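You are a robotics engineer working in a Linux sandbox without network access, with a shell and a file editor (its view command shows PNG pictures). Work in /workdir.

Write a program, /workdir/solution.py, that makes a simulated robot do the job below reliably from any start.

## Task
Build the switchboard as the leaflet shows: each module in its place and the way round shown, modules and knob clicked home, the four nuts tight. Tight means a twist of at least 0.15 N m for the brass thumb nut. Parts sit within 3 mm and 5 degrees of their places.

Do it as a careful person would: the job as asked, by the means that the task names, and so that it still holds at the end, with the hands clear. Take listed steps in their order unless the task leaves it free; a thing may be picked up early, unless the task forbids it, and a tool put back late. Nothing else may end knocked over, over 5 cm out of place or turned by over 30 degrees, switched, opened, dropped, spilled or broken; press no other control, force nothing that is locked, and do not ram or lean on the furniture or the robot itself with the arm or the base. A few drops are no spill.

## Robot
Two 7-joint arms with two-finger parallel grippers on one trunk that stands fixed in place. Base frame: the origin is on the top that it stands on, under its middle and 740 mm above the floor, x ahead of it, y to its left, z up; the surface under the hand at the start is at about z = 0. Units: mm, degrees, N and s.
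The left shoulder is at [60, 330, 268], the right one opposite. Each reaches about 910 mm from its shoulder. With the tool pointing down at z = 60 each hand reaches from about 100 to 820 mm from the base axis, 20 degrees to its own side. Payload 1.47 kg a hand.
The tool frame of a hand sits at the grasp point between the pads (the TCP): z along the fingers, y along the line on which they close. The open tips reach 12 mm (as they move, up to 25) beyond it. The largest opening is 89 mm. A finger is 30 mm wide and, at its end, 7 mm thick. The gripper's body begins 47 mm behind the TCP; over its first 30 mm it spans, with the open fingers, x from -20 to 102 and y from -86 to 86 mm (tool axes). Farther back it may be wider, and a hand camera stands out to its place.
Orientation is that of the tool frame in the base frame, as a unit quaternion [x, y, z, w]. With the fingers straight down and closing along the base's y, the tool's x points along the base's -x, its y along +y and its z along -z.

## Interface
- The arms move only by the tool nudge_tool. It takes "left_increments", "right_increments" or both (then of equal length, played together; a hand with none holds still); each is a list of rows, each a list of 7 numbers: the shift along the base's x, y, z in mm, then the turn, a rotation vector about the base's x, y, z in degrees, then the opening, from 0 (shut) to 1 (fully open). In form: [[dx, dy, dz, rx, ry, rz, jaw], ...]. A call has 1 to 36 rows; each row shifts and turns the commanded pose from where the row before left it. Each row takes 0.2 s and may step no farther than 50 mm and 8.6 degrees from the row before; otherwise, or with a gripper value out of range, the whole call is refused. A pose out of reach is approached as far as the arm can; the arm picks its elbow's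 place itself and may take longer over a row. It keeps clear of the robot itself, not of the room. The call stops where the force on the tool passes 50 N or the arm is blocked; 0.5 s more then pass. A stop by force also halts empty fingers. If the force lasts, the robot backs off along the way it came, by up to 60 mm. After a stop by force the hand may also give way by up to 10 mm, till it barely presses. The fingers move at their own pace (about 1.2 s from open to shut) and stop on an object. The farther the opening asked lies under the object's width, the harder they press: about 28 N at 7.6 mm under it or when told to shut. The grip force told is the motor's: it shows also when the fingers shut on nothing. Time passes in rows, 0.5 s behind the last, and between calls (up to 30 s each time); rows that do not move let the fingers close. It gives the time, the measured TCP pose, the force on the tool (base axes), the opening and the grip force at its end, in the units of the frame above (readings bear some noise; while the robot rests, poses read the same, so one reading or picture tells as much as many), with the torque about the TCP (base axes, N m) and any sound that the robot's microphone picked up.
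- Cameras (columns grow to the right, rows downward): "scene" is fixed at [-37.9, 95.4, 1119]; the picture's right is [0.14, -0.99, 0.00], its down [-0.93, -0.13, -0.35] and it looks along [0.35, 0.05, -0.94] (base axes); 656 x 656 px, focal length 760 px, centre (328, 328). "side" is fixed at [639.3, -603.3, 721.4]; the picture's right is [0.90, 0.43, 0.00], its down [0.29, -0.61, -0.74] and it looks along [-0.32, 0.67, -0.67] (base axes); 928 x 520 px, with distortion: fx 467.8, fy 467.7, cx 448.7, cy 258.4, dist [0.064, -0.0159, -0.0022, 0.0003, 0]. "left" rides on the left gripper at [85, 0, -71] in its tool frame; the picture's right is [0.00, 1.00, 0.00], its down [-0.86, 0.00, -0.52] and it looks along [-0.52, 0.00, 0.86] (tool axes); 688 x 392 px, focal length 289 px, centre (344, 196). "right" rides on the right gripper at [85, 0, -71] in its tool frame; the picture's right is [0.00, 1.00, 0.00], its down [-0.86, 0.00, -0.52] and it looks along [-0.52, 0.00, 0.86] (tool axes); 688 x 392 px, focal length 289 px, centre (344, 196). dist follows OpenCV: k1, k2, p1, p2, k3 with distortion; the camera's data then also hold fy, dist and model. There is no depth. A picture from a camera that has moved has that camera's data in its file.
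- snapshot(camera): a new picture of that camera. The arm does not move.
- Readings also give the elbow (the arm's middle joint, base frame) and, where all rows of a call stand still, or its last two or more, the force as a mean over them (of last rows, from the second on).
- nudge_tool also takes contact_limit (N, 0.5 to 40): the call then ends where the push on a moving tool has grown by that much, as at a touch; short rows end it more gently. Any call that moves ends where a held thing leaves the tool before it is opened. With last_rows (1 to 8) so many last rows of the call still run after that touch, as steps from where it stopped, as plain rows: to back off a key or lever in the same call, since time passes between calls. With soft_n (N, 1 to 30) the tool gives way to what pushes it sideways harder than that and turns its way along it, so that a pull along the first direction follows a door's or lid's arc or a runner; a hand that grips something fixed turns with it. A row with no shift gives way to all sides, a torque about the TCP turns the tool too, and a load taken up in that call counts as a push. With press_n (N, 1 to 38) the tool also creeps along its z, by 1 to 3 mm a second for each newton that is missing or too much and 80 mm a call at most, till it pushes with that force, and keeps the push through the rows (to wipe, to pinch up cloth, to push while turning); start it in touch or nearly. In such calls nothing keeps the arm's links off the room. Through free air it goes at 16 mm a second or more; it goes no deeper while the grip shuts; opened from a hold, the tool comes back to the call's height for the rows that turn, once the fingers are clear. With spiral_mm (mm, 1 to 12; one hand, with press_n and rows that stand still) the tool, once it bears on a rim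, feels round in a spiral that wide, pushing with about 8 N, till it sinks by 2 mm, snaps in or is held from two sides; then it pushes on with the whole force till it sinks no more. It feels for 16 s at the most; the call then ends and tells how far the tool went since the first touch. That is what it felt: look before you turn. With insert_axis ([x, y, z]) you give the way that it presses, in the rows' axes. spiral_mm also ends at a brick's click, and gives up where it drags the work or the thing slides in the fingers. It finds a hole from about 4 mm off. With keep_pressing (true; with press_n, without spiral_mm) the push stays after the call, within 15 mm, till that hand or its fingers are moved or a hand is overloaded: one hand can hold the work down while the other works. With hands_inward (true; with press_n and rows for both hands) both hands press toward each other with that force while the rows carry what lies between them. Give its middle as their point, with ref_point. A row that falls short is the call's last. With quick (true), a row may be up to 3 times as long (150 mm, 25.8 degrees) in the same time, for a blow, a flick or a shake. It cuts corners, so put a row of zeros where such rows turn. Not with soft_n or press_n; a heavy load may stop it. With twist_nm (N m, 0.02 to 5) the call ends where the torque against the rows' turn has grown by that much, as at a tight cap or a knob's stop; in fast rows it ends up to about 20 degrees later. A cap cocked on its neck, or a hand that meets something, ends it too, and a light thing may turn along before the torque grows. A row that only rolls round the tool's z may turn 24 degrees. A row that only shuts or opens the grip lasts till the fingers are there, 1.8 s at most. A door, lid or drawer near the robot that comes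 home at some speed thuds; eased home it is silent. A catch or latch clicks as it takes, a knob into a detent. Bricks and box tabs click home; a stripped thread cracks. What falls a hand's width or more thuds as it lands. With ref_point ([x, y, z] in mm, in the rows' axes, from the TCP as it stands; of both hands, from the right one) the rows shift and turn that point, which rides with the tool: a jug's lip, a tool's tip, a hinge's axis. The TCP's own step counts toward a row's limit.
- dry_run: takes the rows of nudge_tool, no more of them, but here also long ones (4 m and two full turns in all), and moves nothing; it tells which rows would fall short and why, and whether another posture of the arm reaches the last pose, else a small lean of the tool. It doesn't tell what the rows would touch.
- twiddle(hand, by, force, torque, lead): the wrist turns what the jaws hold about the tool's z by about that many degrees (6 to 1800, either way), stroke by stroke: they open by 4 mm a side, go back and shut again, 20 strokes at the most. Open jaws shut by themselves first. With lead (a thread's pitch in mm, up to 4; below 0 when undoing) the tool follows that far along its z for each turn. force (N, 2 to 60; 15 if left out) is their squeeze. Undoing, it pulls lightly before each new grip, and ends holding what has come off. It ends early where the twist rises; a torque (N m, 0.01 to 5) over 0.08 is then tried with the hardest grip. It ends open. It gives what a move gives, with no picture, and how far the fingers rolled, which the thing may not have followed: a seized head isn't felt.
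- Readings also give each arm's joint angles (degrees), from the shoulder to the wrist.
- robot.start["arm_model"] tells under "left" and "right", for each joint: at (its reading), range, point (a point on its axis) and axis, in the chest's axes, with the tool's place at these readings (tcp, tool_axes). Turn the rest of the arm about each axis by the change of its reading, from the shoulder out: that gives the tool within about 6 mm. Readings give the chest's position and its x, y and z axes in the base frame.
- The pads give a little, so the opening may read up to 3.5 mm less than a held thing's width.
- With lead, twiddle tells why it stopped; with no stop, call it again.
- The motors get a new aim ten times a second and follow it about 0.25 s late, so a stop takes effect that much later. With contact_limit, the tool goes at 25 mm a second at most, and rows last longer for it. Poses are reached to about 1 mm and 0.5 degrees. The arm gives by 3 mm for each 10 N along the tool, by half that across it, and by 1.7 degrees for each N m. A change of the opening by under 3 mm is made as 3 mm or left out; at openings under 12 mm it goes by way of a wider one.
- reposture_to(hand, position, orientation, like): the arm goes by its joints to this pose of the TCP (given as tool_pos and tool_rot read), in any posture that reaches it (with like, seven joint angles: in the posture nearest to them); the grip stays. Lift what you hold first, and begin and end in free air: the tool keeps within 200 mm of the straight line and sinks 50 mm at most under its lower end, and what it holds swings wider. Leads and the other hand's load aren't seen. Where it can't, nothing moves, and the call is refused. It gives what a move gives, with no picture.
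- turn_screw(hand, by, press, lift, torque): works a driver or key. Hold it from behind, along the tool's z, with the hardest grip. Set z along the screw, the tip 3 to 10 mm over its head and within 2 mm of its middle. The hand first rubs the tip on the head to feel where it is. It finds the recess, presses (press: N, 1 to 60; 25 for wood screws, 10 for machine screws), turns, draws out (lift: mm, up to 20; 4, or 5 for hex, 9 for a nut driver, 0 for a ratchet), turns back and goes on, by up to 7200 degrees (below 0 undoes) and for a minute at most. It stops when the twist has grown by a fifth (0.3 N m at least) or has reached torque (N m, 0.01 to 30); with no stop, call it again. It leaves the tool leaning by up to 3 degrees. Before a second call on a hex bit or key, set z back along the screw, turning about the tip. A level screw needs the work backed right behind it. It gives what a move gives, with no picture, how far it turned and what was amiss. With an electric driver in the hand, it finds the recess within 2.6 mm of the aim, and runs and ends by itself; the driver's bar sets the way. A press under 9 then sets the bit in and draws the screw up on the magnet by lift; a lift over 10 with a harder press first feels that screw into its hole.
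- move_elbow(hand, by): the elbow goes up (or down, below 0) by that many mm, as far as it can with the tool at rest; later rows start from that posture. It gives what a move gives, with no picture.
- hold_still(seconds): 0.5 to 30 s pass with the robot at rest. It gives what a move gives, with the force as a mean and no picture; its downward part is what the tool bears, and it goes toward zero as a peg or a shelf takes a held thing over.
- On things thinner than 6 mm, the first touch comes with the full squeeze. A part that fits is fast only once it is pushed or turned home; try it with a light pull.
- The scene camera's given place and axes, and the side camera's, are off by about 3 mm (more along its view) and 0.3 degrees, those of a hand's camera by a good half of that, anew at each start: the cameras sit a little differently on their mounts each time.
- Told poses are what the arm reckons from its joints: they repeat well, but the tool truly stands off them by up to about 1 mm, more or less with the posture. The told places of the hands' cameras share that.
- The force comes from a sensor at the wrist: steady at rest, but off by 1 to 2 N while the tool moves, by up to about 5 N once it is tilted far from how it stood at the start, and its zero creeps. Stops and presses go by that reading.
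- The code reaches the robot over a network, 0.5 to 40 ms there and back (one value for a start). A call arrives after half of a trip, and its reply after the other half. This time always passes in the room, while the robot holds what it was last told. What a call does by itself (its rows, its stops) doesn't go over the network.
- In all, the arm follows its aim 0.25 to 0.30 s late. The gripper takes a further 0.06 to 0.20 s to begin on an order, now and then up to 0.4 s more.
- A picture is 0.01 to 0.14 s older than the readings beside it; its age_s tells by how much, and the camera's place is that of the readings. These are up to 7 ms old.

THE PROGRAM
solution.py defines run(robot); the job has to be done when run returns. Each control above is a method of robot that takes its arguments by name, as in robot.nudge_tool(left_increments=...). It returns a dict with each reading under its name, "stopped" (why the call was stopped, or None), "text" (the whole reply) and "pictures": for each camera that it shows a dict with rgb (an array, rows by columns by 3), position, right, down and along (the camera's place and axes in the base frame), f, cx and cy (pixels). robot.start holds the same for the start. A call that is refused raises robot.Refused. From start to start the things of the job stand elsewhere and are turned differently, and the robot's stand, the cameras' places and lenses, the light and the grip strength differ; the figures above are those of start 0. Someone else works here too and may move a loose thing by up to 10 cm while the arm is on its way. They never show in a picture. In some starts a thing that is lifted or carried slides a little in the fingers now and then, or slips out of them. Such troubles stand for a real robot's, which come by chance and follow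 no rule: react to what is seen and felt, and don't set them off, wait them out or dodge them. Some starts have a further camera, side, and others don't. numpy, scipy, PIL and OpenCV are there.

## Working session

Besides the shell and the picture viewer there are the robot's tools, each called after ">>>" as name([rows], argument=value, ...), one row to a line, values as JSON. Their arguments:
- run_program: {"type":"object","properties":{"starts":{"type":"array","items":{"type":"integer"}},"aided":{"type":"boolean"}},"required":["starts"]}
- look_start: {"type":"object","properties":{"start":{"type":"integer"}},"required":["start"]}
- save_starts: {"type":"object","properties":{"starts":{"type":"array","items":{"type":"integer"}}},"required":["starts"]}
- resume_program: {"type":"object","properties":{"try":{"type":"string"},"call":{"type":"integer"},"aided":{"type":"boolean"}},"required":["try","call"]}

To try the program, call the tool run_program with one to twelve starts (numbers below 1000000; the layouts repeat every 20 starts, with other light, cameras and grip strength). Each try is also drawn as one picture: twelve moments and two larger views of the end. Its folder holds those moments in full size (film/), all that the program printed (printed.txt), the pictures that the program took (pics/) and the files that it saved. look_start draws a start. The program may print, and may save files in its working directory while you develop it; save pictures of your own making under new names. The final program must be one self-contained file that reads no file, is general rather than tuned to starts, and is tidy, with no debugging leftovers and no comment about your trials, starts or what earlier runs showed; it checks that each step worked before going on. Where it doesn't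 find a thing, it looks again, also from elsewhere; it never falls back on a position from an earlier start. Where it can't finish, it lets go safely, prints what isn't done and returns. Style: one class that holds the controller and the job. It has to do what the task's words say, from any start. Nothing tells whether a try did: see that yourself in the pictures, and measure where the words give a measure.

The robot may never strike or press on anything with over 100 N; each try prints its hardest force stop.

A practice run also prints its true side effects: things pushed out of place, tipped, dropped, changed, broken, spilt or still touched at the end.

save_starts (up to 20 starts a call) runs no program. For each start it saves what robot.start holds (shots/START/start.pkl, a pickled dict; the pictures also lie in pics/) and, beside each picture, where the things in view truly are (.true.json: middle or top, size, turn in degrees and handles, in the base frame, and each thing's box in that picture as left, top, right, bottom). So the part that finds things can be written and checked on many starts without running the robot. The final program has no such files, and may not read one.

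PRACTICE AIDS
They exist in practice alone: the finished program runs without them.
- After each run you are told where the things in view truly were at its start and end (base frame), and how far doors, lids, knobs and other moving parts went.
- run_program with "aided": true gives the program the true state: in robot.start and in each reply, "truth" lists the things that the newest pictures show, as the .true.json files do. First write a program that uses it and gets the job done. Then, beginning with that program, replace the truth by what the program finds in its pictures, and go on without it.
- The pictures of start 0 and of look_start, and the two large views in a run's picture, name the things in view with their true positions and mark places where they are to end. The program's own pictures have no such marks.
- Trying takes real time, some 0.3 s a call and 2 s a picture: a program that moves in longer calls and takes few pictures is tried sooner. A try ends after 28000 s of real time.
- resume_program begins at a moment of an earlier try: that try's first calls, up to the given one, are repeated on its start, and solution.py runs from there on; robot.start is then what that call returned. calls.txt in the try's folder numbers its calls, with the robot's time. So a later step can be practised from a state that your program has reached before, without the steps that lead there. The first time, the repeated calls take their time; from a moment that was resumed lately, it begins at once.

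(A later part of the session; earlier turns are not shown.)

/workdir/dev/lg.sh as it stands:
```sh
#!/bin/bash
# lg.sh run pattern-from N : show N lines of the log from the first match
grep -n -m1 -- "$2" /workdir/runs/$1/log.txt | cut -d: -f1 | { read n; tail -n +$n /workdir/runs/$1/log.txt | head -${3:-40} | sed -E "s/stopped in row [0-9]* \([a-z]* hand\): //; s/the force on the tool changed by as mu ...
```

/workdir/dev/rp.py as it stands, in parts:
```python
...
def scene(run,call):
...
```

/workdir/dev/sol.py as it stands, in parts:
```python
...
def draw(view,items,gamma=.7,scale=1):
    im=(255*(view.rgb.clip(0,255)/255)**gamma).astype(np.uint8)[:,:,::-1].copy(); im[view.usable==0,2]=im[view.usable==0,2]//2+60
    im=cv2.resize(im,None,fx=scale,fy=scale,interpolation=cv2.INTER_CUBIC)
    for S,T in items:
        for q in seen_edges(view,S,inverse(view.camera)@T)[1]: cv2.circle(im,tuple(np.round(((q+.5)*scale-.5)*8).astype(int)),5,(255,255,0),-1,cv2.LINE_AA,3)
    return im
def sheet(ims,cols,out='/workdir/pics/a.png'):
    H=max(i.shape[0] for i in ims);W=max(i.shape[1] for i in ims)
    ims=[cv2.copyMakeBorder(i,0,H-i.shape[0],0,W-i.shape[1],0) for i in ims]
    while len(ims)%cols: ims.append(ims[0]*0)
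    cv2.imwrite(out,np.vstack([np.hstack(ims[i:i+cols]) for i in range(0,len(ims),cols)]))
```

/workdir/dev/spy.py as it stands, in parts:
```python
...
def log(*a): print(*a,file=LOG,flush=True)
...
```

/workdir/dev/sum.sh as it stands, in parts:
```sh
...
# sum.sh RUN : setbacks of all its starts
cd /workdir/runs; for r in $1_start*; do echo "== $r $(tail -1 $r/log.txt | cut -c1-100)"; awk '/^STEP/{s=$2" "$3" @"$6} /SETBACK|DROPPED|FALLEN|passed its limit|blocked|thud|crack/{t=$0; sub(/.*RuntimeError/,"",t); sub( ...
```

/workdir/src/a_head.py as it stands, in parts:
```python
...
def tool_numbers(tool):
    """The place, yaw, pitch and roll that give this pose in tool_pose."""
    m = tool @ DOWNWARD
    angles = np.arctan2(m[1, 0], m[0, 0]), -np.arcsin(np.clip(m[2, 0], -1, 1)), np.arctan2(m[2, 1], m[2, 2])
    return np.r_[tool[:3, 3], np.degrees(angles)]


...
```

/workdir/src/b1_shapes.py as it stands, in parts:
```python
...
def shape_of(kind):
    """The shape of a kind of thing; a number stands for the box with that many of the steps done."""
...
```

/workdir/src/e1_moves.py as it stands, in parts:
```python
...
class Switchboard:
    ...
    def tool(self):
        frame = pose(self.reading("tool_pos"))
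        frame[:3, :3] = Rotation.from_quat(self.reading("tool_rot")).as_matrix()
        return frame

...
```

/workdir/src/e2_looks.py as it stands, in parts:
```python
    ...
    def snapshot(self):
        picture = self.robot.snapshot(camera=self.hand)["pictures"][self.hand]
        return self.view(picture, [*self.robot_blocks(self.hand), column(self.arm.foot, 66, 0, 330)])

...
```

```bash
cd /workdir; grep -E "^STEP|SETBACK|FALLEN|DROPPED|  move|thud" runs/025_start19/log.txt | sed -E 's/ cpu.*//; s/RuntimeError//; s/ F .* g [0-9.]+//' | cut -c1-120 | awk '/^STEP/{printf "\n%s %s @%s:",$2,$3,$6; next}{sub(/^ +/,""); printf " | %s",$0}' | cut -c1-230 | head -60
```

```text
0 grid @31: | move left cost 4.01 put from 368 -154 30 135 1 -0 to 460 -215 30 -90 1 -0
0 grid @46:
0 grid @59: | move right cost 1.10 fit from 254 245 35 -83 -0 0 to 280 -100 61 -27 -0 0
1 charger @79: | move right cost 1.30 fit from 360 -441 44 69 -0 0 to 262 -135 72 -27 -0 0
2 fan @107: | move left cost 1.45 fit from 345 -282 44 -1 -0 0 to 296 -69 72 153 -0 0
3 socket @136: | move left cost 1.00 fit from 497 97 44 21 -0 0 to 222 -113 72 -27 -0 0 | SETBACK ('the fingers met something at the socket')
3 socket @142: | move left cost 1.00 fit from 499 94 44 -158 -0 0 to 222 -113 72 153 -0 0 | SETBACK ("the socket wasn't seen where it lay")
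3 socket @144: | move left cost 1.00 fit from 488 148 44 18 -0 0 to 222 -113 72 -27 -0 0
4 socket @170: | move left cost 1.00 fit from 449 405 44 145 -0 0 to 301 -157 72 -28 -0 0
5 lamp @202: | move right cost 2.31 put from 345 -583 30 56 -24 0 to 411 -603 31 -120 60 0
5 lamp @220: | move right cost 1.00 fit from 420 -588 44 60 -0 0 to 246 -44 72 -27 -0 0
6 breaker @255: | move left cost 2.42 put from 404 271 30 166 -24 0 to 315 81 31 30 60 0
6 breaker @271: | move left cost 1.00 fit from 300 72 44 30 -0 0 to 226 -33 72 -27 -0 0
7 rocker @309: | move right cost 2.40 put from 460 -221 30 90 -24 0 to 469 -223 31 -60 60 0
7 rocker @327: | move right cost 1.00 fit from 460 -208 44 -60 -0 0 to 265 -58 72 -27 -0 0
8 rocker @361: | move right cost 2.40 put from 567 179 30 -37 -24 0 to 257 92 31 0 60 0
8 rocker @377: | move right cost 1.00 fit from 240 92 44 0 -0 0 to 326 -84 72 -27 -0 0
9 rocker @414: | move left cost 2.26 put from 467 253 30 175 -24 0 to 549 207 31 60 60 0 | SETBACK ('the rocker slipped out of the fingers')
9 rocker @427: | move left cost 1.02 fit from 541 193 44 59 -0 0 to 346 -94 72 -27 -0 0 | SETBACK ('the rocker slipped out of the fingers')
9 rocker @437: | move left cost 2.26 put from 491 85 30 24 -24 0 to 509 127 31 60 60 0
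9 rocker @455: | move left cost 1.02 fit from 500 112 44 60 -0 0 to 346 -94 72 -27 -0 0
10 rocker @504: | move right cost 2.16 put from 572 -520 30 40 -24 0 to 520 -485 31 -90 60 0
10 rocker @522: | move right cost 1.00 fit from 520 -468 44 -90 -0 0 to 365 -108 72 -27 -0 0 | SETBACK ('the rocker slipped out of the fingers')
10 rocker @528: | move right cost 1.00 fit from 518 -467 44 -90 -0 0 to 365 -108 72 -27 -0 0
11 rocker @567: | move right cost 3.35 put from 428 -391 30 13 -24 0 to 520 -445 31 -90 60 0
11 rocker @584: | move right cost 1.45 fit from 520 -428 44 -90 -0 0 to 191 -100 72 -27 -0 0
12 rocker @619: | move right cost 3.40 put from 624 -406 30 105 1 -0 to 440 -255 30 -90 1 -0
12 rocker @637: | move right cost 2.25 put from 440 -261 30 90 -24 0 to 449 -263 31 -60 60 0
12 rocker @653: | move right cost 1.00 fit from 440 -248 44 -60 -0 0 to 331 -171 72 -27 -0 0 | SETBACK ('the rocker slipped out of the fingers')
12 rocker @659: | move right cost 2.51 put from 358 -297 30 -136 -24 0 to 469 -243 31 -60 60 0
12 rocker @676: | move right cost 1.00 fit from 460 -228 44 120 -0 0 to 331 -171 72 -27 -0 0 | #688 1011s nudge r 332.4 -170.9 87.0 -27.1 -0.6 0.0   thud, thud, thud  | SETBACK ('the rocker slipped out of the fingers')
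12 rocker @689: | move right cost 3.35 put from 472 -213 30 115 24 -0 to 460 -221 30 -90 24 -0
12 rocker @709: | move right cost 2.30 put from 460 -221 30 90 -24 0 to 469 -223 31 -60 60 0
12 rocker @725: | move right cost 1.00 fit from 460 -208 44 120 -0 0 to 335 -150 72 -40 -0 0
13 knob @760: | move right cost 1.00 fit from 448 -35 30 -139 -0 0 to 323 -42 86 -10 -0 0
14 cover @795: | move right cost 7.08 put from 212 -398 33 92 -32 0 to 211 -430 33 92 -32 0 | SETBACK ("the cover doesn't sit in the fingers as it should")
14 cover @810: | move right cost 7.11 put from 211 -398 33 92 -32 0 to 211 -430 33 92 -32 0 | SETBACK ("the cover doesn't sit in the fingers as it should")
14 cover @824: | move right cost 7.14 put from 217 -393 33 90 -32 0 to 211 -430 33 92 -32 0 | SETBACK ('the cover slipped out of the fingers')
14 cover @830: | FALLEN | move right cost 7.10 put from 217 -393 33 91 -32 0 to 211 -430 33 92 -32 0 | SETBACK ("the cover doesn't sit in the fingers as it should")
14 cover @853: | move right cost 7.12 put from 217 -392 33 91 -32 -0 to 211 -430 33 92 -32 0 | SETBACK ("the cover doesn't sit in the fingers as it should")
14 cover @867: | move right cost 7.13 put from 216 -390 33 91 -32 0 to 211 -430 33 92 -32 0 | SETBACK ('the cover slipped out of the fingers')
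14 cover @873: | FALLEN | move right cost 7.12 put from 215 -392 33 91 -32 0 to 211 -430 33 92 -32 0 | SETBACK ("the cover doesn't sit in the fingers as it should")
14 cover @896: | move right cost 7.12 put from 215 -392 33 91 -32 -0 to 211 -430 33 92 -32 0 | SETBACK ("the cover doesn't sit in the fingers as it should")
14 cover @910: | move right cost 7.11 put from 217 -390 33 92 -32 -0 to 211 -430 33 92 -32 0 | SETBACK ("the cover doesn't sit in the fingers as it should")
14 cover @924: | move right cost 7.12 put from 217 -389 33 92 -32 -0 to 211 -430 33 92 -32 0 | SETBACK ("the cover doesn't sit in the fingers as it should")
14 cover @938: | move right cost 7.12 put from 217 -389 33 92 -32 -0 to 211 -430 33 92 -32 0 | SETBACK ("the cover doesn't sit in the fingers as it should")
14 cover @952: | move right cost 7.13 put from 217 -390 33 92 -32 -0 to 211 -430 33 92 -32 0 | SETBACK ("the cover doesn't sit in the fingers as it should")
14 cover @966: | move right cost 7.18 put from 215 -388 33 91 -32 -1 to 211 -430 33 92 -32 0 | SETBACK ("the cover doesn't sit in the fingers as it should")
14 cover @980: | move right cost 7.17 put from 214 -388 33 91 -32 -1 to 211 -430 33 92 -32 0 | SETBACK ("the cover doesn't sit in the fingers as it should")
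14 cover @994: | move right cost 7.17 put from 214 -388 33 92 -32 -0 to 211 -430 33 92 -32 0 | SETBACK ("the cover doesn't sit in the fingers as it should")
14 cover @1008: | move right cost 7.19 put from 215 -385 33 92 -32 -0 to 211 -430 33 92 -32 0 | SETBACK ("the cover doesn't sit in the fingers as it should")
14 cover @1022: | SETBACK ('there is no way to take the cover to its place')
14 cover @1022: | SETBACK ('there is no way to take the cover to its place')
14 cover @1022: | SETBACK ('there is no way to take the cover to its place')
14 cover @1022: | SETBACK ('there is no way to take the cover to its place')
14 cover @1022: | SETBACK ('there is no way to take the cover to its place')
14 cover @1022: | SETBACK ('there is no way to take the cover to its place')
14 cover @1022: | SETBACK ('there is no way to take the cover to its place')
14 cover @1022: | SETBACK ('there is no way to take the cover to its place')
```

View /workdir/runs/025_start19/film.png

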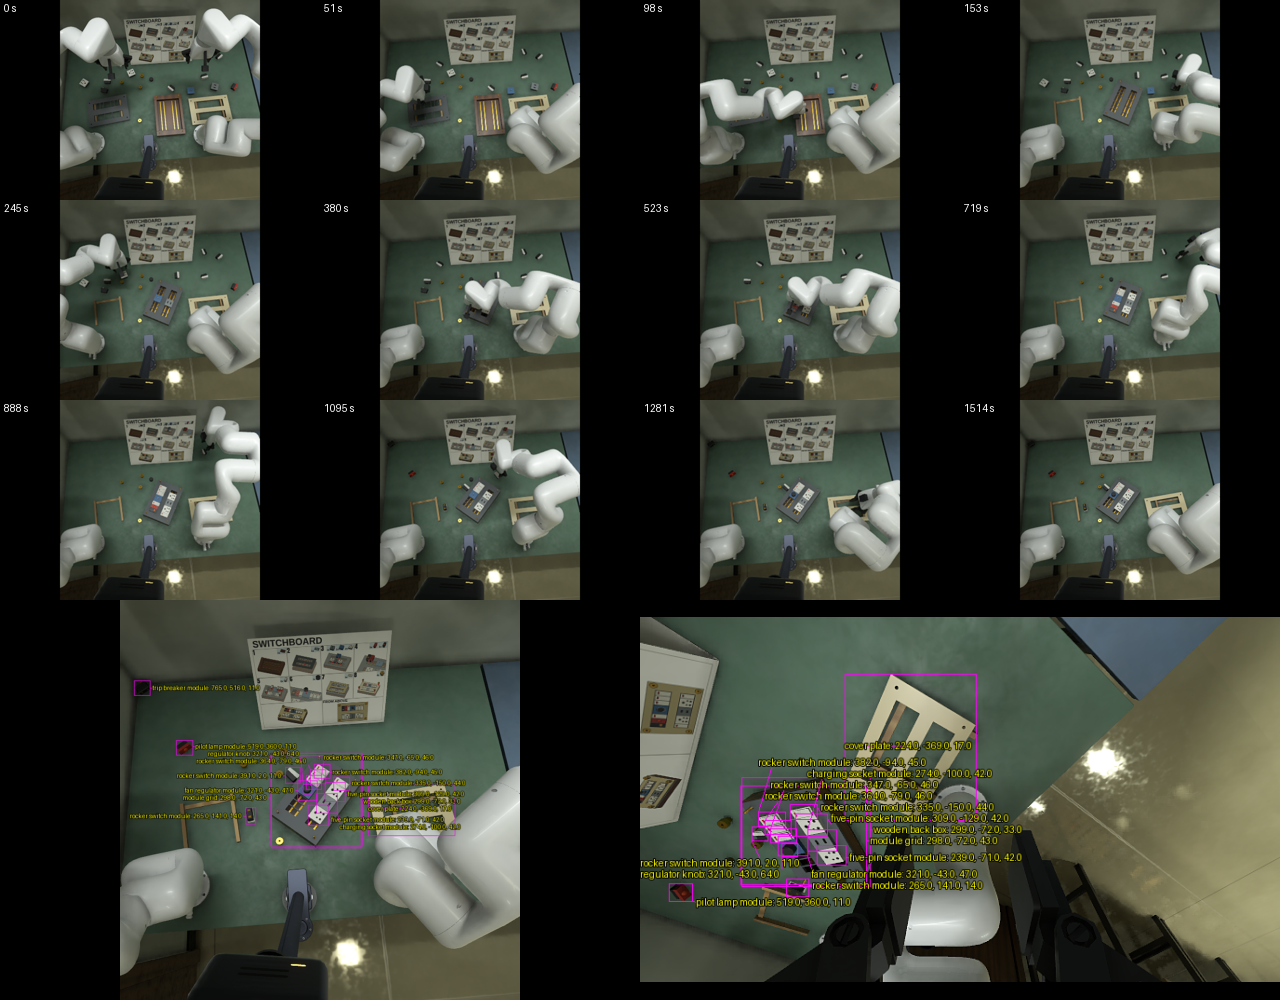

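```bash
cd /workdir; dev/lg.sh 025_start19 '#653 ' 24 170; echo ...; dev/lg.sh 025_start19 '#670 ' 52 200 | grep -v -E '^    (nut|knob|cover)'
```

```text
  #653 939s r 449.1 -262.7 114.8 -60.3 58.1 -0.3 F -1.2 0.9 -1.2 w 58 g 0.1
STEP 12 rocker after call 653 cpu 110
  move right cost 1.00 fit from 440 -248 44 -60 -0 0 to 331 -171 72 -27 -0 0
  #654 941s repos r 439.8 -247.6 124.1 -60.1 -0.1 -0.2 F 0 0.5 0.1 w 58 g 0.1
  #655 snapshot
    rocker at 440.2 -247.6 0 -60.2 0 0 q 0.59 m 0.93 from 211 err 0.2 -0.6 0 yaw -0.2 tilt 0
  #656 942s r 439.6 -247.6 84.7 -60.1 0 -0.3 F -0.3 0.1 0.4 w 58 g 0.1
  #657 945s r 440.3 -247.6 44.6 -60.1 0 -0.2 F -0.2 0.3 0.7 w 58 g 0 cl6
  #658 947s r 440.2 -247.6 44.8 -60.1 0 -0.2 F -0.2 0.5 0.6 w 44.7 g 27.4
  #659 948s r 439.7 -247.2 124.8 -60.1 -0.1 0.1 F 0.5 1.1 0.3 w 31.2 g 0.8  the held thing left the tool
SETBACK RuntimeError('the rocker slipped out of the fingers')
STEP 12 rocker after call 659 cpu 110
  inspect rocker 440 -247 125
  #660 954s repos r 439.7 -150.7 175 89.8 31.3 -0.2 F 0.9 0.4 1.1 w 0 g 23.7
  #661 snapshot
    rocker at 337.7 -317.2 9 44.2 83.7 0 q 0.56 m 0.82 from 315 err -0.9 -0.1 -0.3 yaw 0.2 tilt 83
  move right cost 2.51 put from 358 -297 30 -136 -24 0 to 469 -243 31 -60 60 0
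  #662 957s r 439.8 -150.8 175.1 89.8 31.3 -0.2 F 0.7 0.5 1 w 57.7 g 0
  #663 961s repos r 357.7 -297 109.8 -136 -23.7 -0.1 F 0.2 0.7 0.3 w 57.7 g 0.1
  #664 snapshot
    rocker at 337.2 -317.6 9 44 83.7 0 q 0.69 m 0.60 from 186 err -1.4 -0.6 -0.3 yaw 0 tilt 83
  #665 963s r 357.2 -297.6 69.6 -136 -23.7 -0.1 F 0.5 0.3 0.5 w 57.7 g 0.1
  #666 965s r 357.7 -297.1 29.5 -135.9 -23.7 -0.1 F 0.4 0.5 0.7 w 57.7 g 0 cl6
  #667 967s r 357.7 -297 29.7 -135.9 -23.7 0 F 0.4 0.6 0.8 w 44.7 g 27.5
...
  #670 snapshot
    grip 0.8 -0.2 0.9 -0.2 1.3 -0.1 part z -17.1 -0.2 31.3 err -0.6 0.8 -0.6 yaw -0.2 tilt 1
  #671 974s r 469.2 -243 111.2 -60.1 58.5 0 F -1.5 0.5 -1.3 w 44.7 g 26.9
  #672 976s r 469.2 -243 61 -60.2 58.7 0 F -1.3 0.4 -1 w 44.7 g 27 cl8
  #673 979s r 470 -243 30.1 -60.3 58.7 -0.1 F -1.3 0.5 -0.1 w 44.7 g 27.3 cl3 TOUCH
  #674 980s r 468.8 -243 30.2 -60.3 58.7 -0.1 F -1.2 0.4 -0.6 w 44.7 g 27.3
  #675 981s r 468.8 -243 30.1 -60.2 58.7 0 F -1.2 0.4 -0.6 w 58 g 0
  #676 982s r 468.8 -242.7 110.2 -60.4 58.6 -0.2 F -1.3 0.6 -1.3 w 58 g 0.1
STEP 12 rocker after call 676 cpu 114
  move right cost 1.00 fit from 460 -228 44 120 -0 0 to 331 -171 72 -27 -0 0
  #677 988s repos r 460 -227.9 124.1 120 0.1 0.1 F -0.4 0.6 0.4 w 58 g 0
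  #678 snapshot
    rocker at 459 -227.5 0 119.8 0 0 q 0.62 m 0.87 from 210 err -1 0.5 0 yaw -0.2 tilt 0
  #679 989s r 458.4 -227.5 84.2 120.1 -0.1 0.2 F -0.2 0.4 0.5 w 58 g 0
  #680 991s r 459 -226.9 45 120.1 -0.1 0.1 F -0.3 0.4 0.1 w 58 g 0 cl6
  #681 993s r 458.9 -226.9 45 119.7 -0.1 0.1 F -0.3 0.4 0.6 w 44.7 g 27.4
  #682 994s r 458.3 -227.9 125.2 119.7 -0.1 0.1 F -0.1 0.4 0 w 44.7 g 27.5
  #683 999s repos r 331.6 -170.4 124.5 -27.1 0.1 -0.1 F -0.5 0.4 0.1 w 44.7 g 27
  #684 snapshot
    12 at 278.3 -102.2 0 -26.8 0 0 q 0.54 m 0.93 from 197 err -0.7 -0.2 -0.8 yaw -179.8 tilt 0
    grip 1.8 0 0.6 0.1 0.3 -0.2 part z 1.8 0 45 err 0 0.3 0.4 yaw 0.1 tilt 0
  #685 1001s r 333.5 -171.4 125.3 -27.1 -0.4 0.1 F 0 0.4 -0.1 w 44.7 g 26.9
  #686 1004s r 331 -171.1 86.9 -26.9 -0.2 -0.7 F -3.2 4.8 -2.4 w 34.8 g 0 cl3.5 TOUCH
  #687 snapshot
    close: m 0.23 UNSEEN
  #688 1011s r 332.4 -170.9 87 -27.1 -0.6 0 F 0.2 0.1 0.4 w 0 g 22.5   thud, thud, thud
SETBACK RuntimeError('the rocker slipped out of the fingers')
  #689 1012s r 334.1 -171 136.6 -27 -0.8 0.9 F -0.4 0.5 -0.3 w 0 g 23
STEP 12 rocker after call 689 cpu 121
  #690 1018s repos r 263.7 -102.1 115.4 135.3 31 0.3 F 0.4 0.1 0.9 w 0 g 22.4
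  #691 snapshot
    12 at 297.6 -71 0 -39.5 0 0 q 0.43 m 0.90 from 225 err -1.4 1 -0.8 yaw -179.5 tilt 0
  #692 1028s repos r 400.1 -238.8 149.4 -45.3 30.9 -0.2 F -0.4 0.8 -0.3 w 0 g 22.5
  #693 1029s repos r 399.9 -238.2 115.3 -45.2 30.9 -0.3 F -0.7 0.8 -0.4 w 0 g 22.4
  #694 snapshot
    rocker at 484.7 -239.3 9 115.3 83.7 0 q 0.53 m 0.89 from 238 err -0.1 0.1 -0.3 yaw 0.3 tilt 83
  move right cost 3.35 put from 472 -213 30 115 24 -0 to 460 -221 30 -90 24 -0
  #695 1032s r 400.1 -239 115.5 -45.2 31.1 0.1 F -0.4 0.6 -0.3 w 57.7 g 0
  #696 1038s repos r 472.7 -213.8 110.1 115.3 23.6 0.2 F 0.7 0.2 0.8 w 57.7 g 0
  #697 snapshot
    rocker at 483.8 -238.2 9 115.1 83.7 0 q 0.54 m 0.90 from 199 err -0.9 1.2 -0.3 yaw 0.1 tilt 83
  #698 1040s r 471.2 -211.5 69.6 115.3 23.7 0.3 F 0.9 0.7 0.4 w 57.7 g 0
  #699 1042s r 471.8 -212.1 29.8 115.3 23.6 0.2 F 0.6 0 0.9 w 57.7 g 0.2 cl6
  #700 1044s r 471.8 -212 30 115.3 23.6 0.2 F 0.5 -0.1 1 w 44.7 g 27.5
  #701 1045s r 471.5 -211.5 110 115.3 23.6 0.2 F 0.2 0.3 0.2 w 44.7 g 27.2
  #702 1051s repos r 460.1 -220.7 109.9 -90.1 23.7 0.2 F -0.6 0.4 -0.7 w 44.7 g 27
  #703 snapshot
```

```bash
cd /workdir/dev; cat t20.py; python - <<'EOF'
from rp import *
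ims=[]
for c in (684,687,691):
    s,pic=scene('025_start19',c); ims.append((255*(pic['rgb'][:,:,::-1]/255.)**.7).astype(np.uint8))
sheet(ims,2)
EOF
```

```text
from rp import *
ims=[]
for a in sys.argv[1:]:
    run,call=a.split(':'); s,pic=scene('023_start'+run,int(call)); im=pic['rgb'][:,:,::-1].copy()
    cv2.putText(im,a,(5,20),0,.6,(0,0,255),2); ims.append(im); print(a,(pic['rgb'].min(2)>250).mean(),np.median(pic['rgb'].reshape(-1,3),0))
sheet(ims,2)
```

View /workdir/pics/a.png

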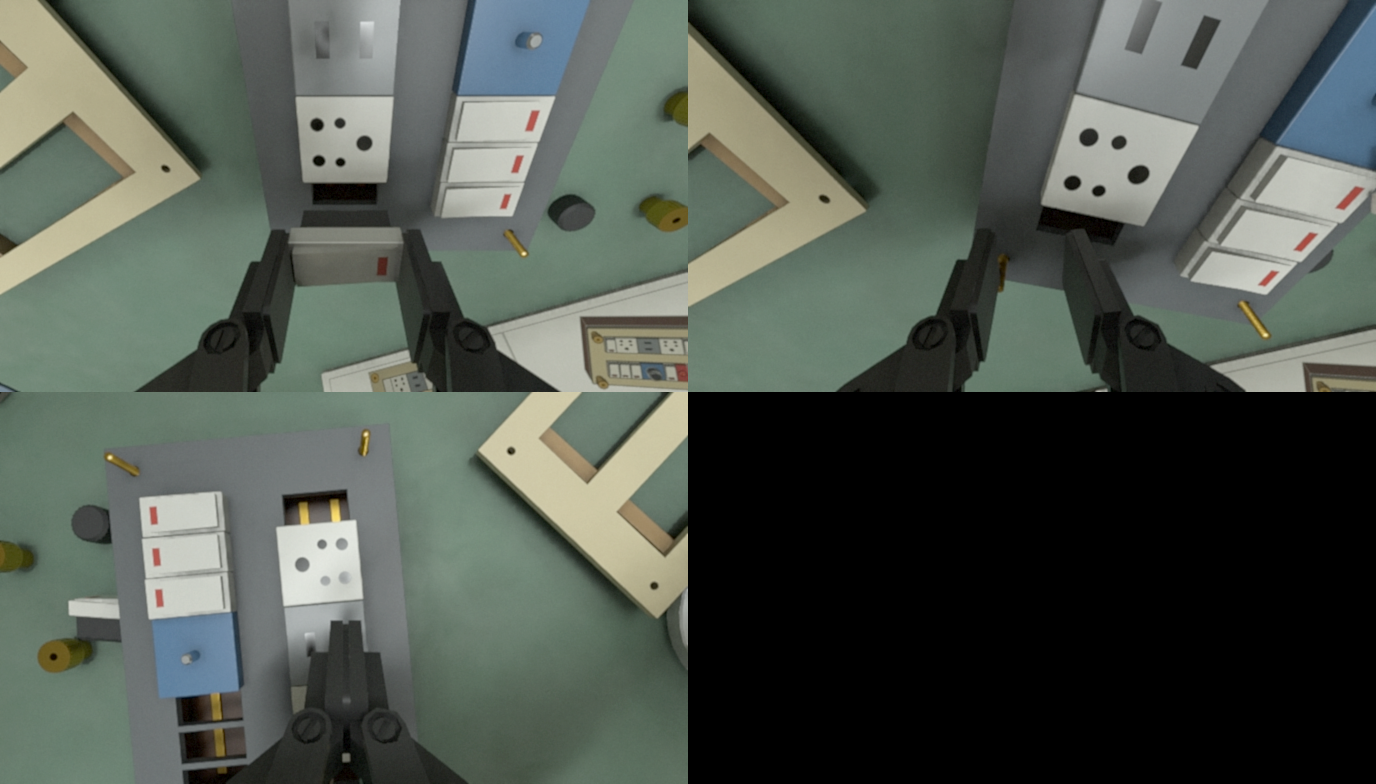

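```bash
cd /workdir; python - <<'EOF'
import glob,re
for f in sorted(glob.glob('runs/02[345]_start*/log.txt')):
    L=open(f).read().split('\n')
    for i,l in enumerate(L):
        if 'slipped' in l and l.startswith('SETBACK'):
            kind=l.split('the ')[1].split()[0]
            mv=[x for x in L[max(0,i-40):i] if x.startswith('  #') and ' F ' in x]
            g=max(k for k,x in enumerate(mv) if float(x.split(' g ')[1].split()[0])<5 and k<len(mv)-1 and float(mv[k+1].split(' g ')[1].split()[0])>20 and float(mv[k+1].split(' w ')[1].split()[0])>10) if len(mv)>3 else 0
            a,b=mv[-2].split(),mv[-1].split()
            nxt=next((x.split() for x in L[i:i+200] if x.startswith(f'    {kind} at')),None)
            t0=mv[g+1].split()[1]
            print(f.split('/')[1][:3]+':'+f.split('/')[1][9:],kind,b[0],b[2],'grip@',t0,'->',a[1],b[1],'z',a[6],b[6],'xy',b[4],b[5],'w',mv[-2].split(' w ')[1].split()[0],mv[-1].split(' w ')[1].split()[0],'F',*b[11:14],'| next',*(nxt[2:5] if nxt else ''),'thud' if 'thud' in mv[-1] else '')
EOF
```

```text
023:0 rocker #531 repos grip@ 702s -> 704s 706s z 110.2 95.8 xy 421.8 650.2 w 44.9 19.9 F 0.1 -1.5 -0.3 | next 505.3 404.9 9.0 
023:0 nut #794 repos grip@ 1027s -> 1029s 1030s z 116.1 115.4 xy 204.3 148.8 w 22.1 0.0 F -0.2 0.4 -0.1 | next 504.4 115.4 0.0 
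023:0 nut #819 nudge grip@ 1069s -> 1069s 1070s z 35.7 115.6 xy 439.3 156.3 w 22.1 0.0 F 0.2 0.5 0.0 | next 504.0 115.2 0.0 
023:1 nut #70 repos grip@ 117s -> 118s 120s z 116.2 116.3 xy 400.2 22.8 w 22.0 0.0 F -0.3 -0.1 0.0 | next 403.4 485.0 0.0 
023:1 fan #232 repos grip@ 431s -> 432s 434s z 125.0 135.5 xy 456.6 77.8 w 44.8 13.2 F 0.1 0.2 0.0 | next 425.0 88.6 0.0 
023:1 socket #314 repos grip@ 558s -> 560s 562s z 125.0 144.1 xy 436.0 488.7 w 44.8 8.0 F -0.1 1.0 -0.7 | next 545.3 470.2 18.2 
023:1 nut #957 repos grip@ 1508s -> 1509s 1511s z 116.5 116.9 xy 241.3 157.8 w 21.6 0.0 F -2.5 0.8 -0.2 | next 378.6 -55.1 22.0 
023:3 rocker #346 nudge grip@ 447s -> 455s 456s z 110.8 60.7 xy 540.7 -439.2 w 44.7 31.9 F -0.1 -0.8 0.4 | next 545.8 -376.1 9.0 
023:3 cover #773 nudge grip@ 981s -> 981s 982s z 34.2 113.8 xy 212.6 -416.3 w 27.3 0.0 F -0.1 -0.3 -0.3 | next 216.5 -379.2 14.1 
024:0 cover #702 repos grip@ 943s -> 944s 945s z 120.0 119.8 xy 255.0 -58.5 w 23.2 0.0 F -0.1 0.2 0.2 | next 245.9 -78.2 14.9 
025:12 cover #720 nudge grip@ 1014s -> 1020s 1022s z 120.3 96.4 xy 320.4 192.2 w 27.2 0.0 F -0.2 -0.7 0.2 | next 
025:18 breaker #308 repos grip@ 457s -> 459s 461s z 110.1 100.1 xy 548.6 484.9 w 45.2 14.0 F -0.1 1.1 -0.1 | next 637.0 489.0 32.6 
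025:18 rocker #532 repos grip@ 792s -> 794s 796s z 110.3 78.3 xy 577.5 -134.6 w 44.8 16.4 F 0.4 0.0 -0.8 | next 621.3 -131.2 9.0 
025:18 rocker #691 nudge grip@ 1017s -> 1017s 1018s z 45.3 124.4 xy 500.0 516.9 w 44.8 20.0 F -0.2 -0.1 0.1 | next 402.1 695.2 9.0 
025:19 rocker #426 nudge grip@ 608s -> 615s 616s z 111.1 87.1 xy 547.9 207.1 w 44.7 13.3 F 0.6 -1.2 -1.2 | next 540.5 193.1 0.0 
025:19 rocker #437 repos grip@ 630s -> 631s 632s z 124.6 124.5 xy 473.4 38.4 w 44.7 13.3 F -1.4 -5.9 -0.2 | next 517.0 96.5 9.0 
025:19 rocker #528 nudge grip@ 753s -> 753s 754s z 44.9 124.8 xy 519.2 -468.1 w 44.7 33.5 F 0.0 0.4 0.0 | next 455.9 -383.1 9.0 
025:19 rocker #659 nudge grip@ 947s -> 947s 948s z 44.8 124.8 xy 439.7 -247.2 w 44.7 31.2 F 0.5 1.1 0.3 | next 337.7 -317.2 9.0 
025:19 rocker #688 nudge grip@ 993s -> 1004s 1011s z 86.9 87.0 xy 332.4 -170.9 w 34.8 0.0 F 0.2 0.1 0.4 | next 484.7 -239.3 9.0 thud
025:19 cover #830 nudge grip@ 1221s -> 1221s 1222s z 32.8 113.1 xy 216.7 -393.7 w 27.3 0.0 F -0.6 0.6 -0.2 | next 217.3 -382.9 13.8 
025:19 cover #873 nudge grip@ 1303s -> 1303s 1304s z 33.2 111.8 xy 216.0 -391.8 w 27.3 0.0 F -0.6 1.0 -0.3 | next 215.2 -381.8 14.0 
025:3 cover #776 nudge grip@ 1032s -> 1032s 1033s z 32.9 112.9 xy 224.3 -383.5 w 27.3 0.0 F -0.3 -0.3 -0.5 | next 229.9 -375.6 13.5 
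```

```bash
cd /workdir; dev/lg.sh 025_start19 'STEP 14' 24 160 | grep -v -E '^    (nut|knob)'; grep -E "STEP 14|  move|SETBACK|    cover at|    grip" runs/025_start3/log.txt | sed -n '/STEP 14/,$p' | grep -v STEP | cut -c1-125 | sed -n '1,4p;30,52p'; cd dev; python - <<'EOF'
from rp import *
ims=[]
for r,c in (('025_start19',None),('025_start8',None)):
    L=open(f'/workdir/runs/{r}/log.txt').read().split('\n'); k=[i for i,l in enumerate(L) if "doesn't sit" in l][:2]
    for i in k:
        c=[int(l.split()[0][1:]) for l in L[:i] if l.endswith(' snapshot')][-1]; s,pic=scene(r,c); v=s.snapshot(); print(r,c,tool_numbers(s.tool()).round())
        ims.append(draw(v,[(shape_of(s.held.kind),s.tool()@s.held.grip)]))
sheet(ims,2)
EOF
```

```text
STEP 14 cover after call 795 cpu 141
  move right cost 7.08 put from 212 -398 33 92 -32 0 to 211 -430 33 92 -32 0
  #796 1178s r 320.3 -44.1 134.2 -9.8 0.2 -0.2 F -0.2 0.5 0.1 w 43.9 g 0
  #797 1182s repos r 211.6 -397.5 112.8 91.7 -32.1 0.1 F -0.4 0.5 -0.4 w 43.9 g 0.1
  #798 snapshot
    cover at 210.8 -388.3 14 92 0 0 q 0.81 m 0.99 from 162 err -1.2 0.7 -0.5 yaw 180 tilt 0
  #799 1184s r 210.9 -398.1 72.7 91.9 -32.2 0.1 F -0.7 0.4 0.3 w 43.9 g 0
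  #800 1186s r 210.7 -398.3 33 91.9 -32.1 0 F -1 0.7 -0.3 w 43.9 g 0.1 cl6
  #801 1187s r 210.6 -398.2 32.9 91.9 -32.1 0 F -1.8 0.8 1.2 w 27.3 g 27.9
  #802 1188s r 210.7 -398.2 112.7 92 -31.9 -0.1 F -0.2 -0.2 -3.2 w 25.5 g 27.8
  #803 1189s repos r 211.2 -429.8 112.7 91.4 -32.3 0.1 F -1 0.6 -1.1 w 25.5 g 27.8
  #804 snapshot
    grip 0 0 0 0 0 0 part z 1.6 0 21.2 err -0.1 0.2 5.4 yaw 179.5 tilt 36
SETBACK RuntimeError("the cover doesn't sit in the fingers as it should")
  #805 1190s repos r 210.8 -398 112.6 91.9 -31.7 0.1 F -0.4 0.7 -2.2 w 25.5 g 27.7
  #806 1192s r 210.7 -398 87.4 91.8 -32.2 0.3 F -0.5 1.2 -0.6 w 24.7 g 27.6 cl8 TOUCH
  #807 1194s r 210.9 -398.1 87.7 91.9 -32.2 0.1 F -0.8 0.9 -1.2 w 24.7 g 28 cl3 TOUCH
  #808 1194s r 211 -398 87.8 91.7 -31.9 0.3 F 0 1.1 0.2 w 24.7 g 27.4
  #809 1196s r 211 -398 87.7 91.7 -31.9 0.3 F -0.8 0.8 -0.3 w 43.9 g 0
  #810 1197s r 210.5 -397.8 167.6 91.6 -31.8 0.3 F -0.7 0.7 -0.2 w 43.9 g 0.1
STEP 14 cover after call 810 cpu 143
  move right cost 7.11 put from 211 -398 33 92 -32 0 to 211 -430 33 92 -32 0
  #811 1199s repos r 210.7 -397.6 113.5 92 -31.7 -0.1 F -0.9 0.7 -0.2 w 43.9 g 0
  #812 snapshot
  move right cost 6.75 put from 220 -388 33 90 -32 0 to 246 -420 33 90 -32 0
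    cover at 219.6 -378.2 14.0 90.3 -0.0 0.0 q 0.91 m 0.99 from 165 err -1.4 0.8 -0.5 yaw -179.7 tilt 0
    grip -0.0 0.0 -0.0 0.0 -0.0 -0.0 part z 1.6 0.0 21.2 err 0.1 0.9 4.9 yaw 179.4 tilt 29
SETBACK RuntimeError("the cover doesn't sit in the fingers as it should")
    cover at 224.8 -376.0 14.0 92.9 0.4 -0.2 q 0.87 m 0.99 from 166 err -0.2 3.0 -0.5 yaw 179.9 tilt 0
    grip -0.0 0.0 -0.0 0.0 0.0 0.0 part z 1.6 0.0 21.2 err 0.2 2.1 1.9 yaw -179.4 tilt 18
SETBACK RuntimeError("the cover doesn't sit in the fingers as it should")
  move right cost 6.56 put from 225 -386 33 93 -32 -0 to 221 -420 33 90 -32 0
    cover at 223.8 -374.5 14.0 92.9 0.5 -0.4 q 0.82 m 0.99 from 166 err -0.2 3.5 -0.5 yaw 179.9 tilt 0
SETBACK RuntimeError('the cover slipped out of the fingers')
    cover at 229.9 -375.6 13.5 90.4 0.2 0.4 q 0.74 m 0.97 from 215 err -1.0 1.4 -1.0 yaw -179.6 tilt 0
  move right cost 4.34 put from 230 -383 34 -90 22 -0 to 271 -372 34 -90 22 -0
    cover at 230.0 -375.7 13.5 90.5 0.2 0.4 q 0.84 m 0.94 from 202 err -1.0 1.3 -1.0 yaw -179.5 tilt 0
    grip 0.0 -1.1 -0.5 -0.5 0.4 -0.4 part z -1.1 -1.1 21.0 err -1.4 0.8 -0.7 yaw -179.6 tilt 1
  move left cost 1.13 fit from 271 -336 39 90 -0 0 to 236 -66 71 165 -0 0
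    cover at 270.8 -364.0 14.0 90.1 -0.0 0.0 q 0.94 m 0.95 from 186 err -1.2 1.0 -0.5 yaw -179.9 tilt 0
    grip -0.0 -0.3 -0.4 0.2 0.1 -0.2 part z 29.0 -0.3 24.8 err -1.3 0.6 0.6 yaw 179.7 tilt 0
  move left cost 1.00 fit from 396 -263 36 -168 -0 0 to 354 -167 87 165 -0 0
    grip -0.9 0.1 -0.1 0.2 -0.3 -0.0 part z -0.9 0.1 35.8 no truth
  move left cost 1.02 fit from 422 33 36 173 -0 0 to 175 20 87 165 -0 0
    grip -0.0 -0.0 -0.0 -0.0 -0.1 0.0 part z -0.0 -0.0 35.8 no truth
  move left cost 1.00 fit from 519 -202 36 -4 -0 0 to 141 -113 87 166 -0 0
    grip -2.7 -0.2 -0.2 0.2 -0.2 -0.0 part z -2.7 -0.2 35.6 no truth
  move left cost 1.00 fit from 444 270 36 178 -0 0 to 388 -34 87 165 -0 0
    grip 0.2 -0.2 0.0 -0.2 -0.2 0.0 part z 0.2 -0.2 35.9 no truth
025_start19 804 [ 211. -430.  113.   91.  -32.    0.]
025_start19 818 [ 212. -430.  113.   90.  -33.   -0.]
025_start8 68 [262.  67. 110. 127. -22.   0.]
025_start8 84 [263.  68. 110. 127. -22.   0.]
```

View /workdir/pics/a.png

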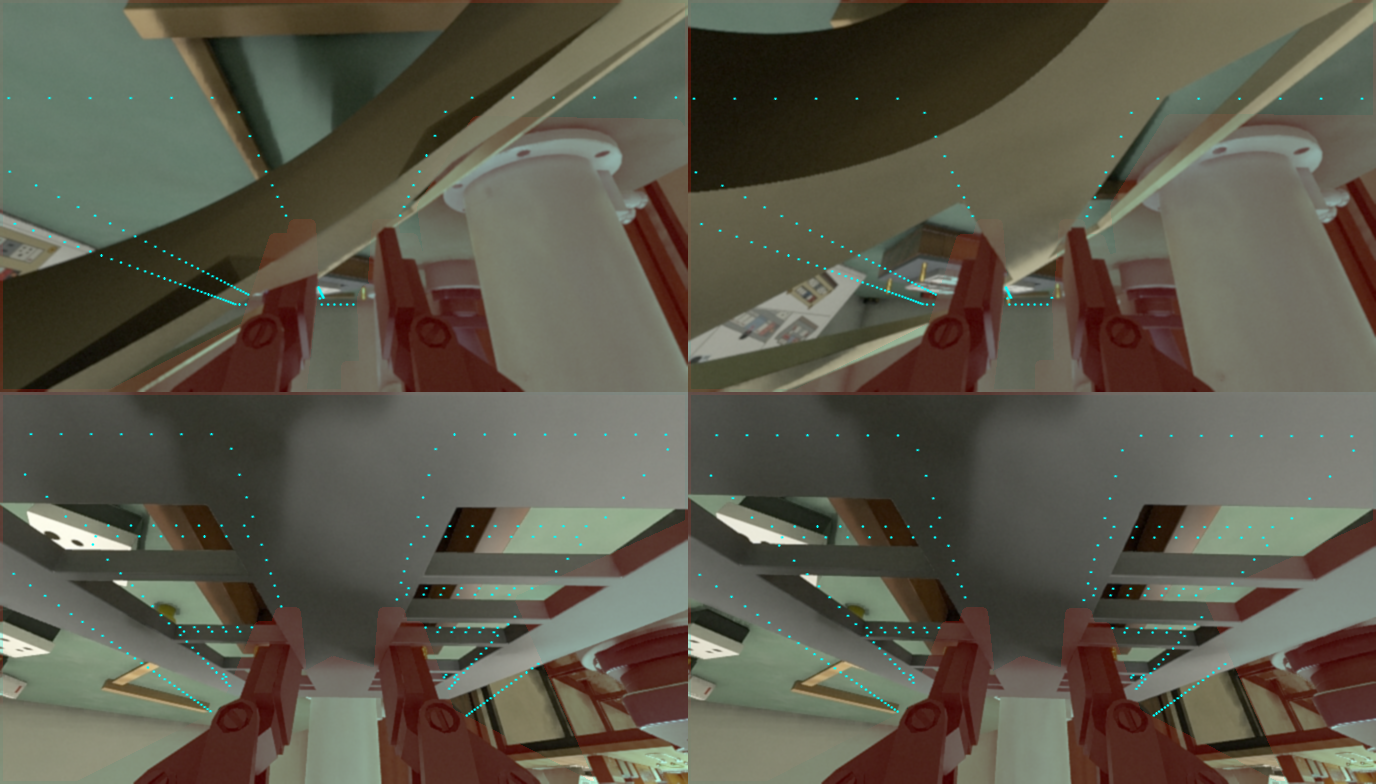

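```bash
cd /workdir; awk '/breaker slipped/{p=1} p&&/^STEP 7/{exit} p' runs/025_start18/log.txt | grep -E "SETBACK|FALLEN|  move|    breaker|grip|gone|snapshot" | sed -E 's/RuntimeError//; s/-0\.0/0/g' | cut -c1-125 | head -48; echo; grep -B5 "knob lies" runs/025_start12/log.txt | grep -E "knob|move" | cut -c1-120;  grep -B7 "rocker lies" runs/025_start8/log.txt | grep -E "rocker|move" | cut -c1-120
```

```text
SETBACK ('the breaker slipped out of the fingers')
  #311 snapshot
    breaker at 637.0 489.0 32.6 -95.9 0.0 165.7 q 0.54 m 0.70 from 267 err -0.3 -1.6 -0.3 yaw 179.1 tilt 166
  move left cost 6.20 put from 620 491 36 174 46 -0 to 489 471 36 -120 -42 0
  #314 snapshot
    breaker at 640.5 489.5 32.6 84.4 0 -165.7 q 0.52 m 0.75 from 194 err 3.2 -1.0 -0.3 yaw -0.6 tilt 166
SETBACK ('the breaker lies otherwise than it seemed')
  move left cost 6.29 put from 623 491 36 174 46 -0 to 489 471 36 -120 -42 -0
  #316 snapshot
    breaker at 640.8 489.8 32.6 -95.3 0.0 165.7 q 0.54 m 0.75 from 194 err 3.5 -0.8 -0.3 yaw 179.7 tilt 166
SETBACK ('the breaker lies otherwise than it seemed')
  move left cost 7.21 put from 618 492 30 175 46 -0 to 480 467 41 -90 -42 0
  #318 snapshot
    breaker at 640.4 489.5 32.6 85.2 0 -165.7 q 0.55 m 0.72 from 189 err 3.1 -1.1 -0.3 yaw 0.2 tilt 166
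SETBACK ('the breaker lies otherwise than it seemed')
  move left cost 7.33 put from 618 491 30 175 46 -0 to 491 461 41 -150 -42 -0
  #320 snapshot
    breaker at 640.9 489.4 32.6 84.9 0 -165.7 q 0.51 m 0.73 from 189 err 3.6 -1.2 -0.3 yaw -0.1 tilt 166
  #327 snapshot
    grip -2.7 1.1 0.1 0.3 0.0 0.1 part z 15.0 1.1 14.7 err -1.1 -1.9 -1.9 yaw -0.4 tilt 78
  move left cost 3.10 put from 470 449 43 30 -18 0 to 480 474 31 90 60 0
  #335 snapshot
    breaker at 482.7 456.6 0.0 -62.4 0 0.0 q 0.38 m 0.69 from 201 err 2.7 0.6 -4.5 yaw 177.6 tilt 78
SETBACK ('the breaker lies otherwise than it seemed')
  move left cost 1.64 fit from 483 457 44 -62 -0 0 to 231 155 72 63 -0 0
  #338 snapshot
    breaker at 494.2 465.0 18.2 120.8 0 -78.3 q 0.36 m 0.69 from 195 err -0.6 0.2 -0.3 yaw 0.8 tilt 78
SETBACK ('the breaker lies otherwise than it seemed')
  move left cost 3.07 put from 471 451 43 31 -18 0 to 480 474 31 90 60 0
  #341 snapshot
    breaker at 482.7 456.6 0.0 -62.5 0 0.0 q 0.37 m 0.65 from 199 err 2.7 0.6 -4.5 yaw 177.5 tilt 78
SETBACK ('the breaker lies otherwise than it seemed')
  move left cost 1.64 fit from 483 457 44 -63 -0 0 to 231 155 72 63 -0 0
  #344 snapshot
    breaker at 494.2 465.0 18.2 120.3 0 -78.3 q 0.39 m 0.73 from 195 err -0.6 0.3 -0.3 yaw 0.3 tilt 78
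SETBACK ('the breaker lies otherwise than it seemed')
  move left cost 3.09 put from 471 451 43 30 -18 0 to 480 474 31 90 60 0
  #347 snapshot
    breaker at 492.5 463.4 18.2 121.2 0 -78.3 q 0.43 m 0.70 from 192 err -2.1 -1.5 -0.3 yaw 1.2 tilt 78
  #353 snapshot
    grip -1.5 -0.8 6.2 0 2.7 0.0 part z -19.4 -0.8 38.0 err 0.8 -4.1 -2.7 yaw 0.2 tilt 1
  move left cost 1.64 fit from 480 455 44 180 -0 0 to 231 155 72 63 -0 0
  #362 snapshot
    breaker at 481.3 458.2 0.0 179.1 0 0.0 q 0.39 m 0.83 from 212 err 2.3 -0.8 -0.5 yaw -0.9 tilt 0
  #368 snapshot
    grip 0.0 0.0 0 0.0 0.0 0.0 part z 0.0 0.0 44.4 err -1.2 -2.1 0.6 yaw -0.3 tilt 0
SETBACK ("the breaker doesn't sit in the fingers as it should")
  #376 snapshot

    knob at 525.3 400.8 16.0 0.9 0.0 180.0 q 0.47 m 0.81 from 183 err 2.3 1.8 0.0 yaw -7.1 tilt 0
SETBACK RuntimeError('the knob lies otherwise than it seemed')
  move left cost 6.73 put from 525 401 30 -29 -0 -0 to 480 496 30 60 -0 -0
    knob at 526.6 399.8 0.0 153.8 -0.0 0.0 q 0.41 m 0.87 from 200 err 3.6 0.8 0.0 yaw 145.8 tilt 0
SETBACK RuntimeError('the knob lies otherwise than it seemed')
STEP 12 rocker after call 612 cpu 83
  move left cost 4.00 put from 597 403 30 -75 -22 -0 to 480 317 30 90 -22 -0
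    rocker at 592.4 421.7 9.0 104.5 -83.7 0.0 q 0.57 m 0.89 from 160 err -0.7 0.3 -0.3 yaw -0.5 tilt 83
SETBACK RuntimeError('the rocker lies otherwise than it seemed')
```

```bash
cd /workdir; awk '/^STEP/{s=$0; buf=""} {buf=buf"\n"$0} /board wasn.t seen/&&!p{p=1; print buf; next} p{print; if(++n>62)exit}' runs/025_start7/log.txt | grep -E "STEP|SETBACK|  move|^    [0-9]+ at|grip|snapshot|close|repos" | sed -E 's/RuntimeError//; s/-0\.0/0/g; s/ F .*//' | cut -c1-125 | head -50; grep -B6 -A3 "passed its limit" runs/025_start7/log.txt | sed -E 's/ T .* w / w /' | cut -c1-130
```

```text
STEP 0 grid after call 87 cpu 43
  move left cost 1.74 fit from 247 441 32 -75 -32 0 to 258 110 58 34 -32 0
  #89 176s repos l 246.7 440.7 111.8 -74.6 -31.8 0.0
  #90 snapshot
  #95 186s repos l 285.1 199.7 170.5 100.4 0.2 0.3
  #96 188s repos l 257.4 110.1 107.7 33.5 -32.1 0.2
  #97 snapshot
    grip -2.3 1.6 1.3 1.4 -2.0 -0.1 part z -0.7 1.6 22.1 err 1.6 2.2 1.3 yaw -0.1 tilt 2
SETBACK ("the board wasn't seen where it stood")
  #98 191s repos l 285.2 459.7 170.0 -114.7 0.1 0.1
  #99 192s repos l 247.6 441.7 112.8 -74.9 -30.1 1.5
STEP 0 grid after call 104 cpu 46
  #105 205s repos l 333.7 183.0 185.3 44.9 30.9 0.1
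  #106 snapshot
    0 at 267.0 120.7 0.0 34.0 0 0.0 q 0.52 m 0.62 from 297 err 1.0 2.7 -0.8 yaw 0 tilt 0
STEP 0 grid after call 106 cpu 47
  move left cost 1.73 fit from 250 440 32 -75 -32 0 to 259 115 58 34 -32 0
  #107 210s repos l 250.0 440.4 112.5 -74.8 -31.9 0.1
  #108 snapshot
  #113 219s repos l 285.8 199.9 170.6 100.0 0 0.0
  #114 221s repos l 258.9 114.7 108.1 33.8 -31.8 0.0
  #115 snapshot
    grip -2.1 1.5 0.3 0.3 -1.6 0.3 part z -0.5 1.5 21.1 err 1.6 2.3 0.4 yaw 0.4 tilt 1
SETBACK ("the board wasn't seen where it stood")
  #116 224s repos l 285.1 460.0 170.0 -114.3 0.3 -0.1
  #117 225s repos l 249.5 442.7 111.8 -74.2 -30.6 0
STEP 0 grid after call 122 cpu 49
  #123 238s repos l 334.9 188.7 185.3 45.1 31.3 -0.1
  #124 snapshot
    0 at 266.7 120.8 0.0 34.0 0 0.0 q 0.50 m 0.60 from 298 err 0.7 2.8 -0.8 yaw 0 tilt 0
STEP 0 grid after call 124 cpu 50
  move left cost 1.71 fit from 251 442 32 -75 -32 -0 to 259 115 58 34 -32 0
  #125 244s repos l 251.2 441.3 111.9 -74.5 -32.2 0.0
  #126 snapshot
  #131 253s repos l 285.1 199.3 169.6 100.1 -0.1 -0.1
  #132 254s repos l 258.4 115.6 108.3 34.0 -32.1 0.0
  #133 snapshot
    grip -1.4 1.7 0.5 0.0 -0.9 0.2 part z 0.1 1.7 21.3 err 1.7 2.2 1.2 yaw -0.2 tilt 1
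SETBACK ("the board wasn't seen where it stood")
  #134 258s repos l 285.7 460.0 170.4 -114.3 0.3 -0.2
  #135 259s repos l 250.8 443.3 112.0 -74.4 -31.3 -0.4
STEP 0 grid after call 140 cpu 52
  #141 271s repos l 334.9 188.6 185.3 44.9 31.0 -0.3
  #142 snapshot
    0 at 267.0 121.0 0.0 34.0 0 0.0 q 0.49 m 0.60 from 298 err 1.0 3.0 -0.8 yaw 0 tilt 0
STEP 0 grid after call 142 cpu 53
  #549 795s nudge l 236.9 49.2 87.3 -145.4 0.3 0.6 F -1.0 1.6 16.8 w 0.0 g 21.4    
  #550 796s nudge l 236.9 49.3 87.3 -145.4 0.3 0.7 F -2.0 1.5 20.4 w 0.0 g 22.3    
  #551 796s nudge l 236.8 49.3 86.2 -145.4 0.3 0.6 F -2.8 2.7 23.5 w 0.0 g 22.2    
  #552 797s nudge l 236.7 49.3 86.2 -145.4 0.3 0.8 F -1.3 3.4 26.7 w 0.0 g 21.6    
  #553 798s nudge l 236.7 49.3 86.1 -145.6 0.3 1.0 F -2.3 3.5 30.2 w 0.0 g 21.6    
  #554 799s nudge l 236.6 49.3 86.1 -145.4 0.4 1.0 F -3.4 4.5 33.1 w 0.0 g 22.0    
  #555 800s nudge l 235.6 50.6 82.9 -145.6 0.3 0.8 F -0.7 0.8 1.9 w 0.0 g 20.0  stopped in row 1 (left hand): the force on the too
  #556 800s nudge l 236.6 50.6 89.1 -145.6 -0.0 0.1 F 0.1 0.1 -0.7 w 0.0 g 20.2    
  #557 801s nudge l 236.4 50.9 134.1 -145.6 0.0 0.3 F 0.0 0.1 -0.7 w 0.0 g 20.9    
STEP 10 rocker after call 557 cpu 98
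```

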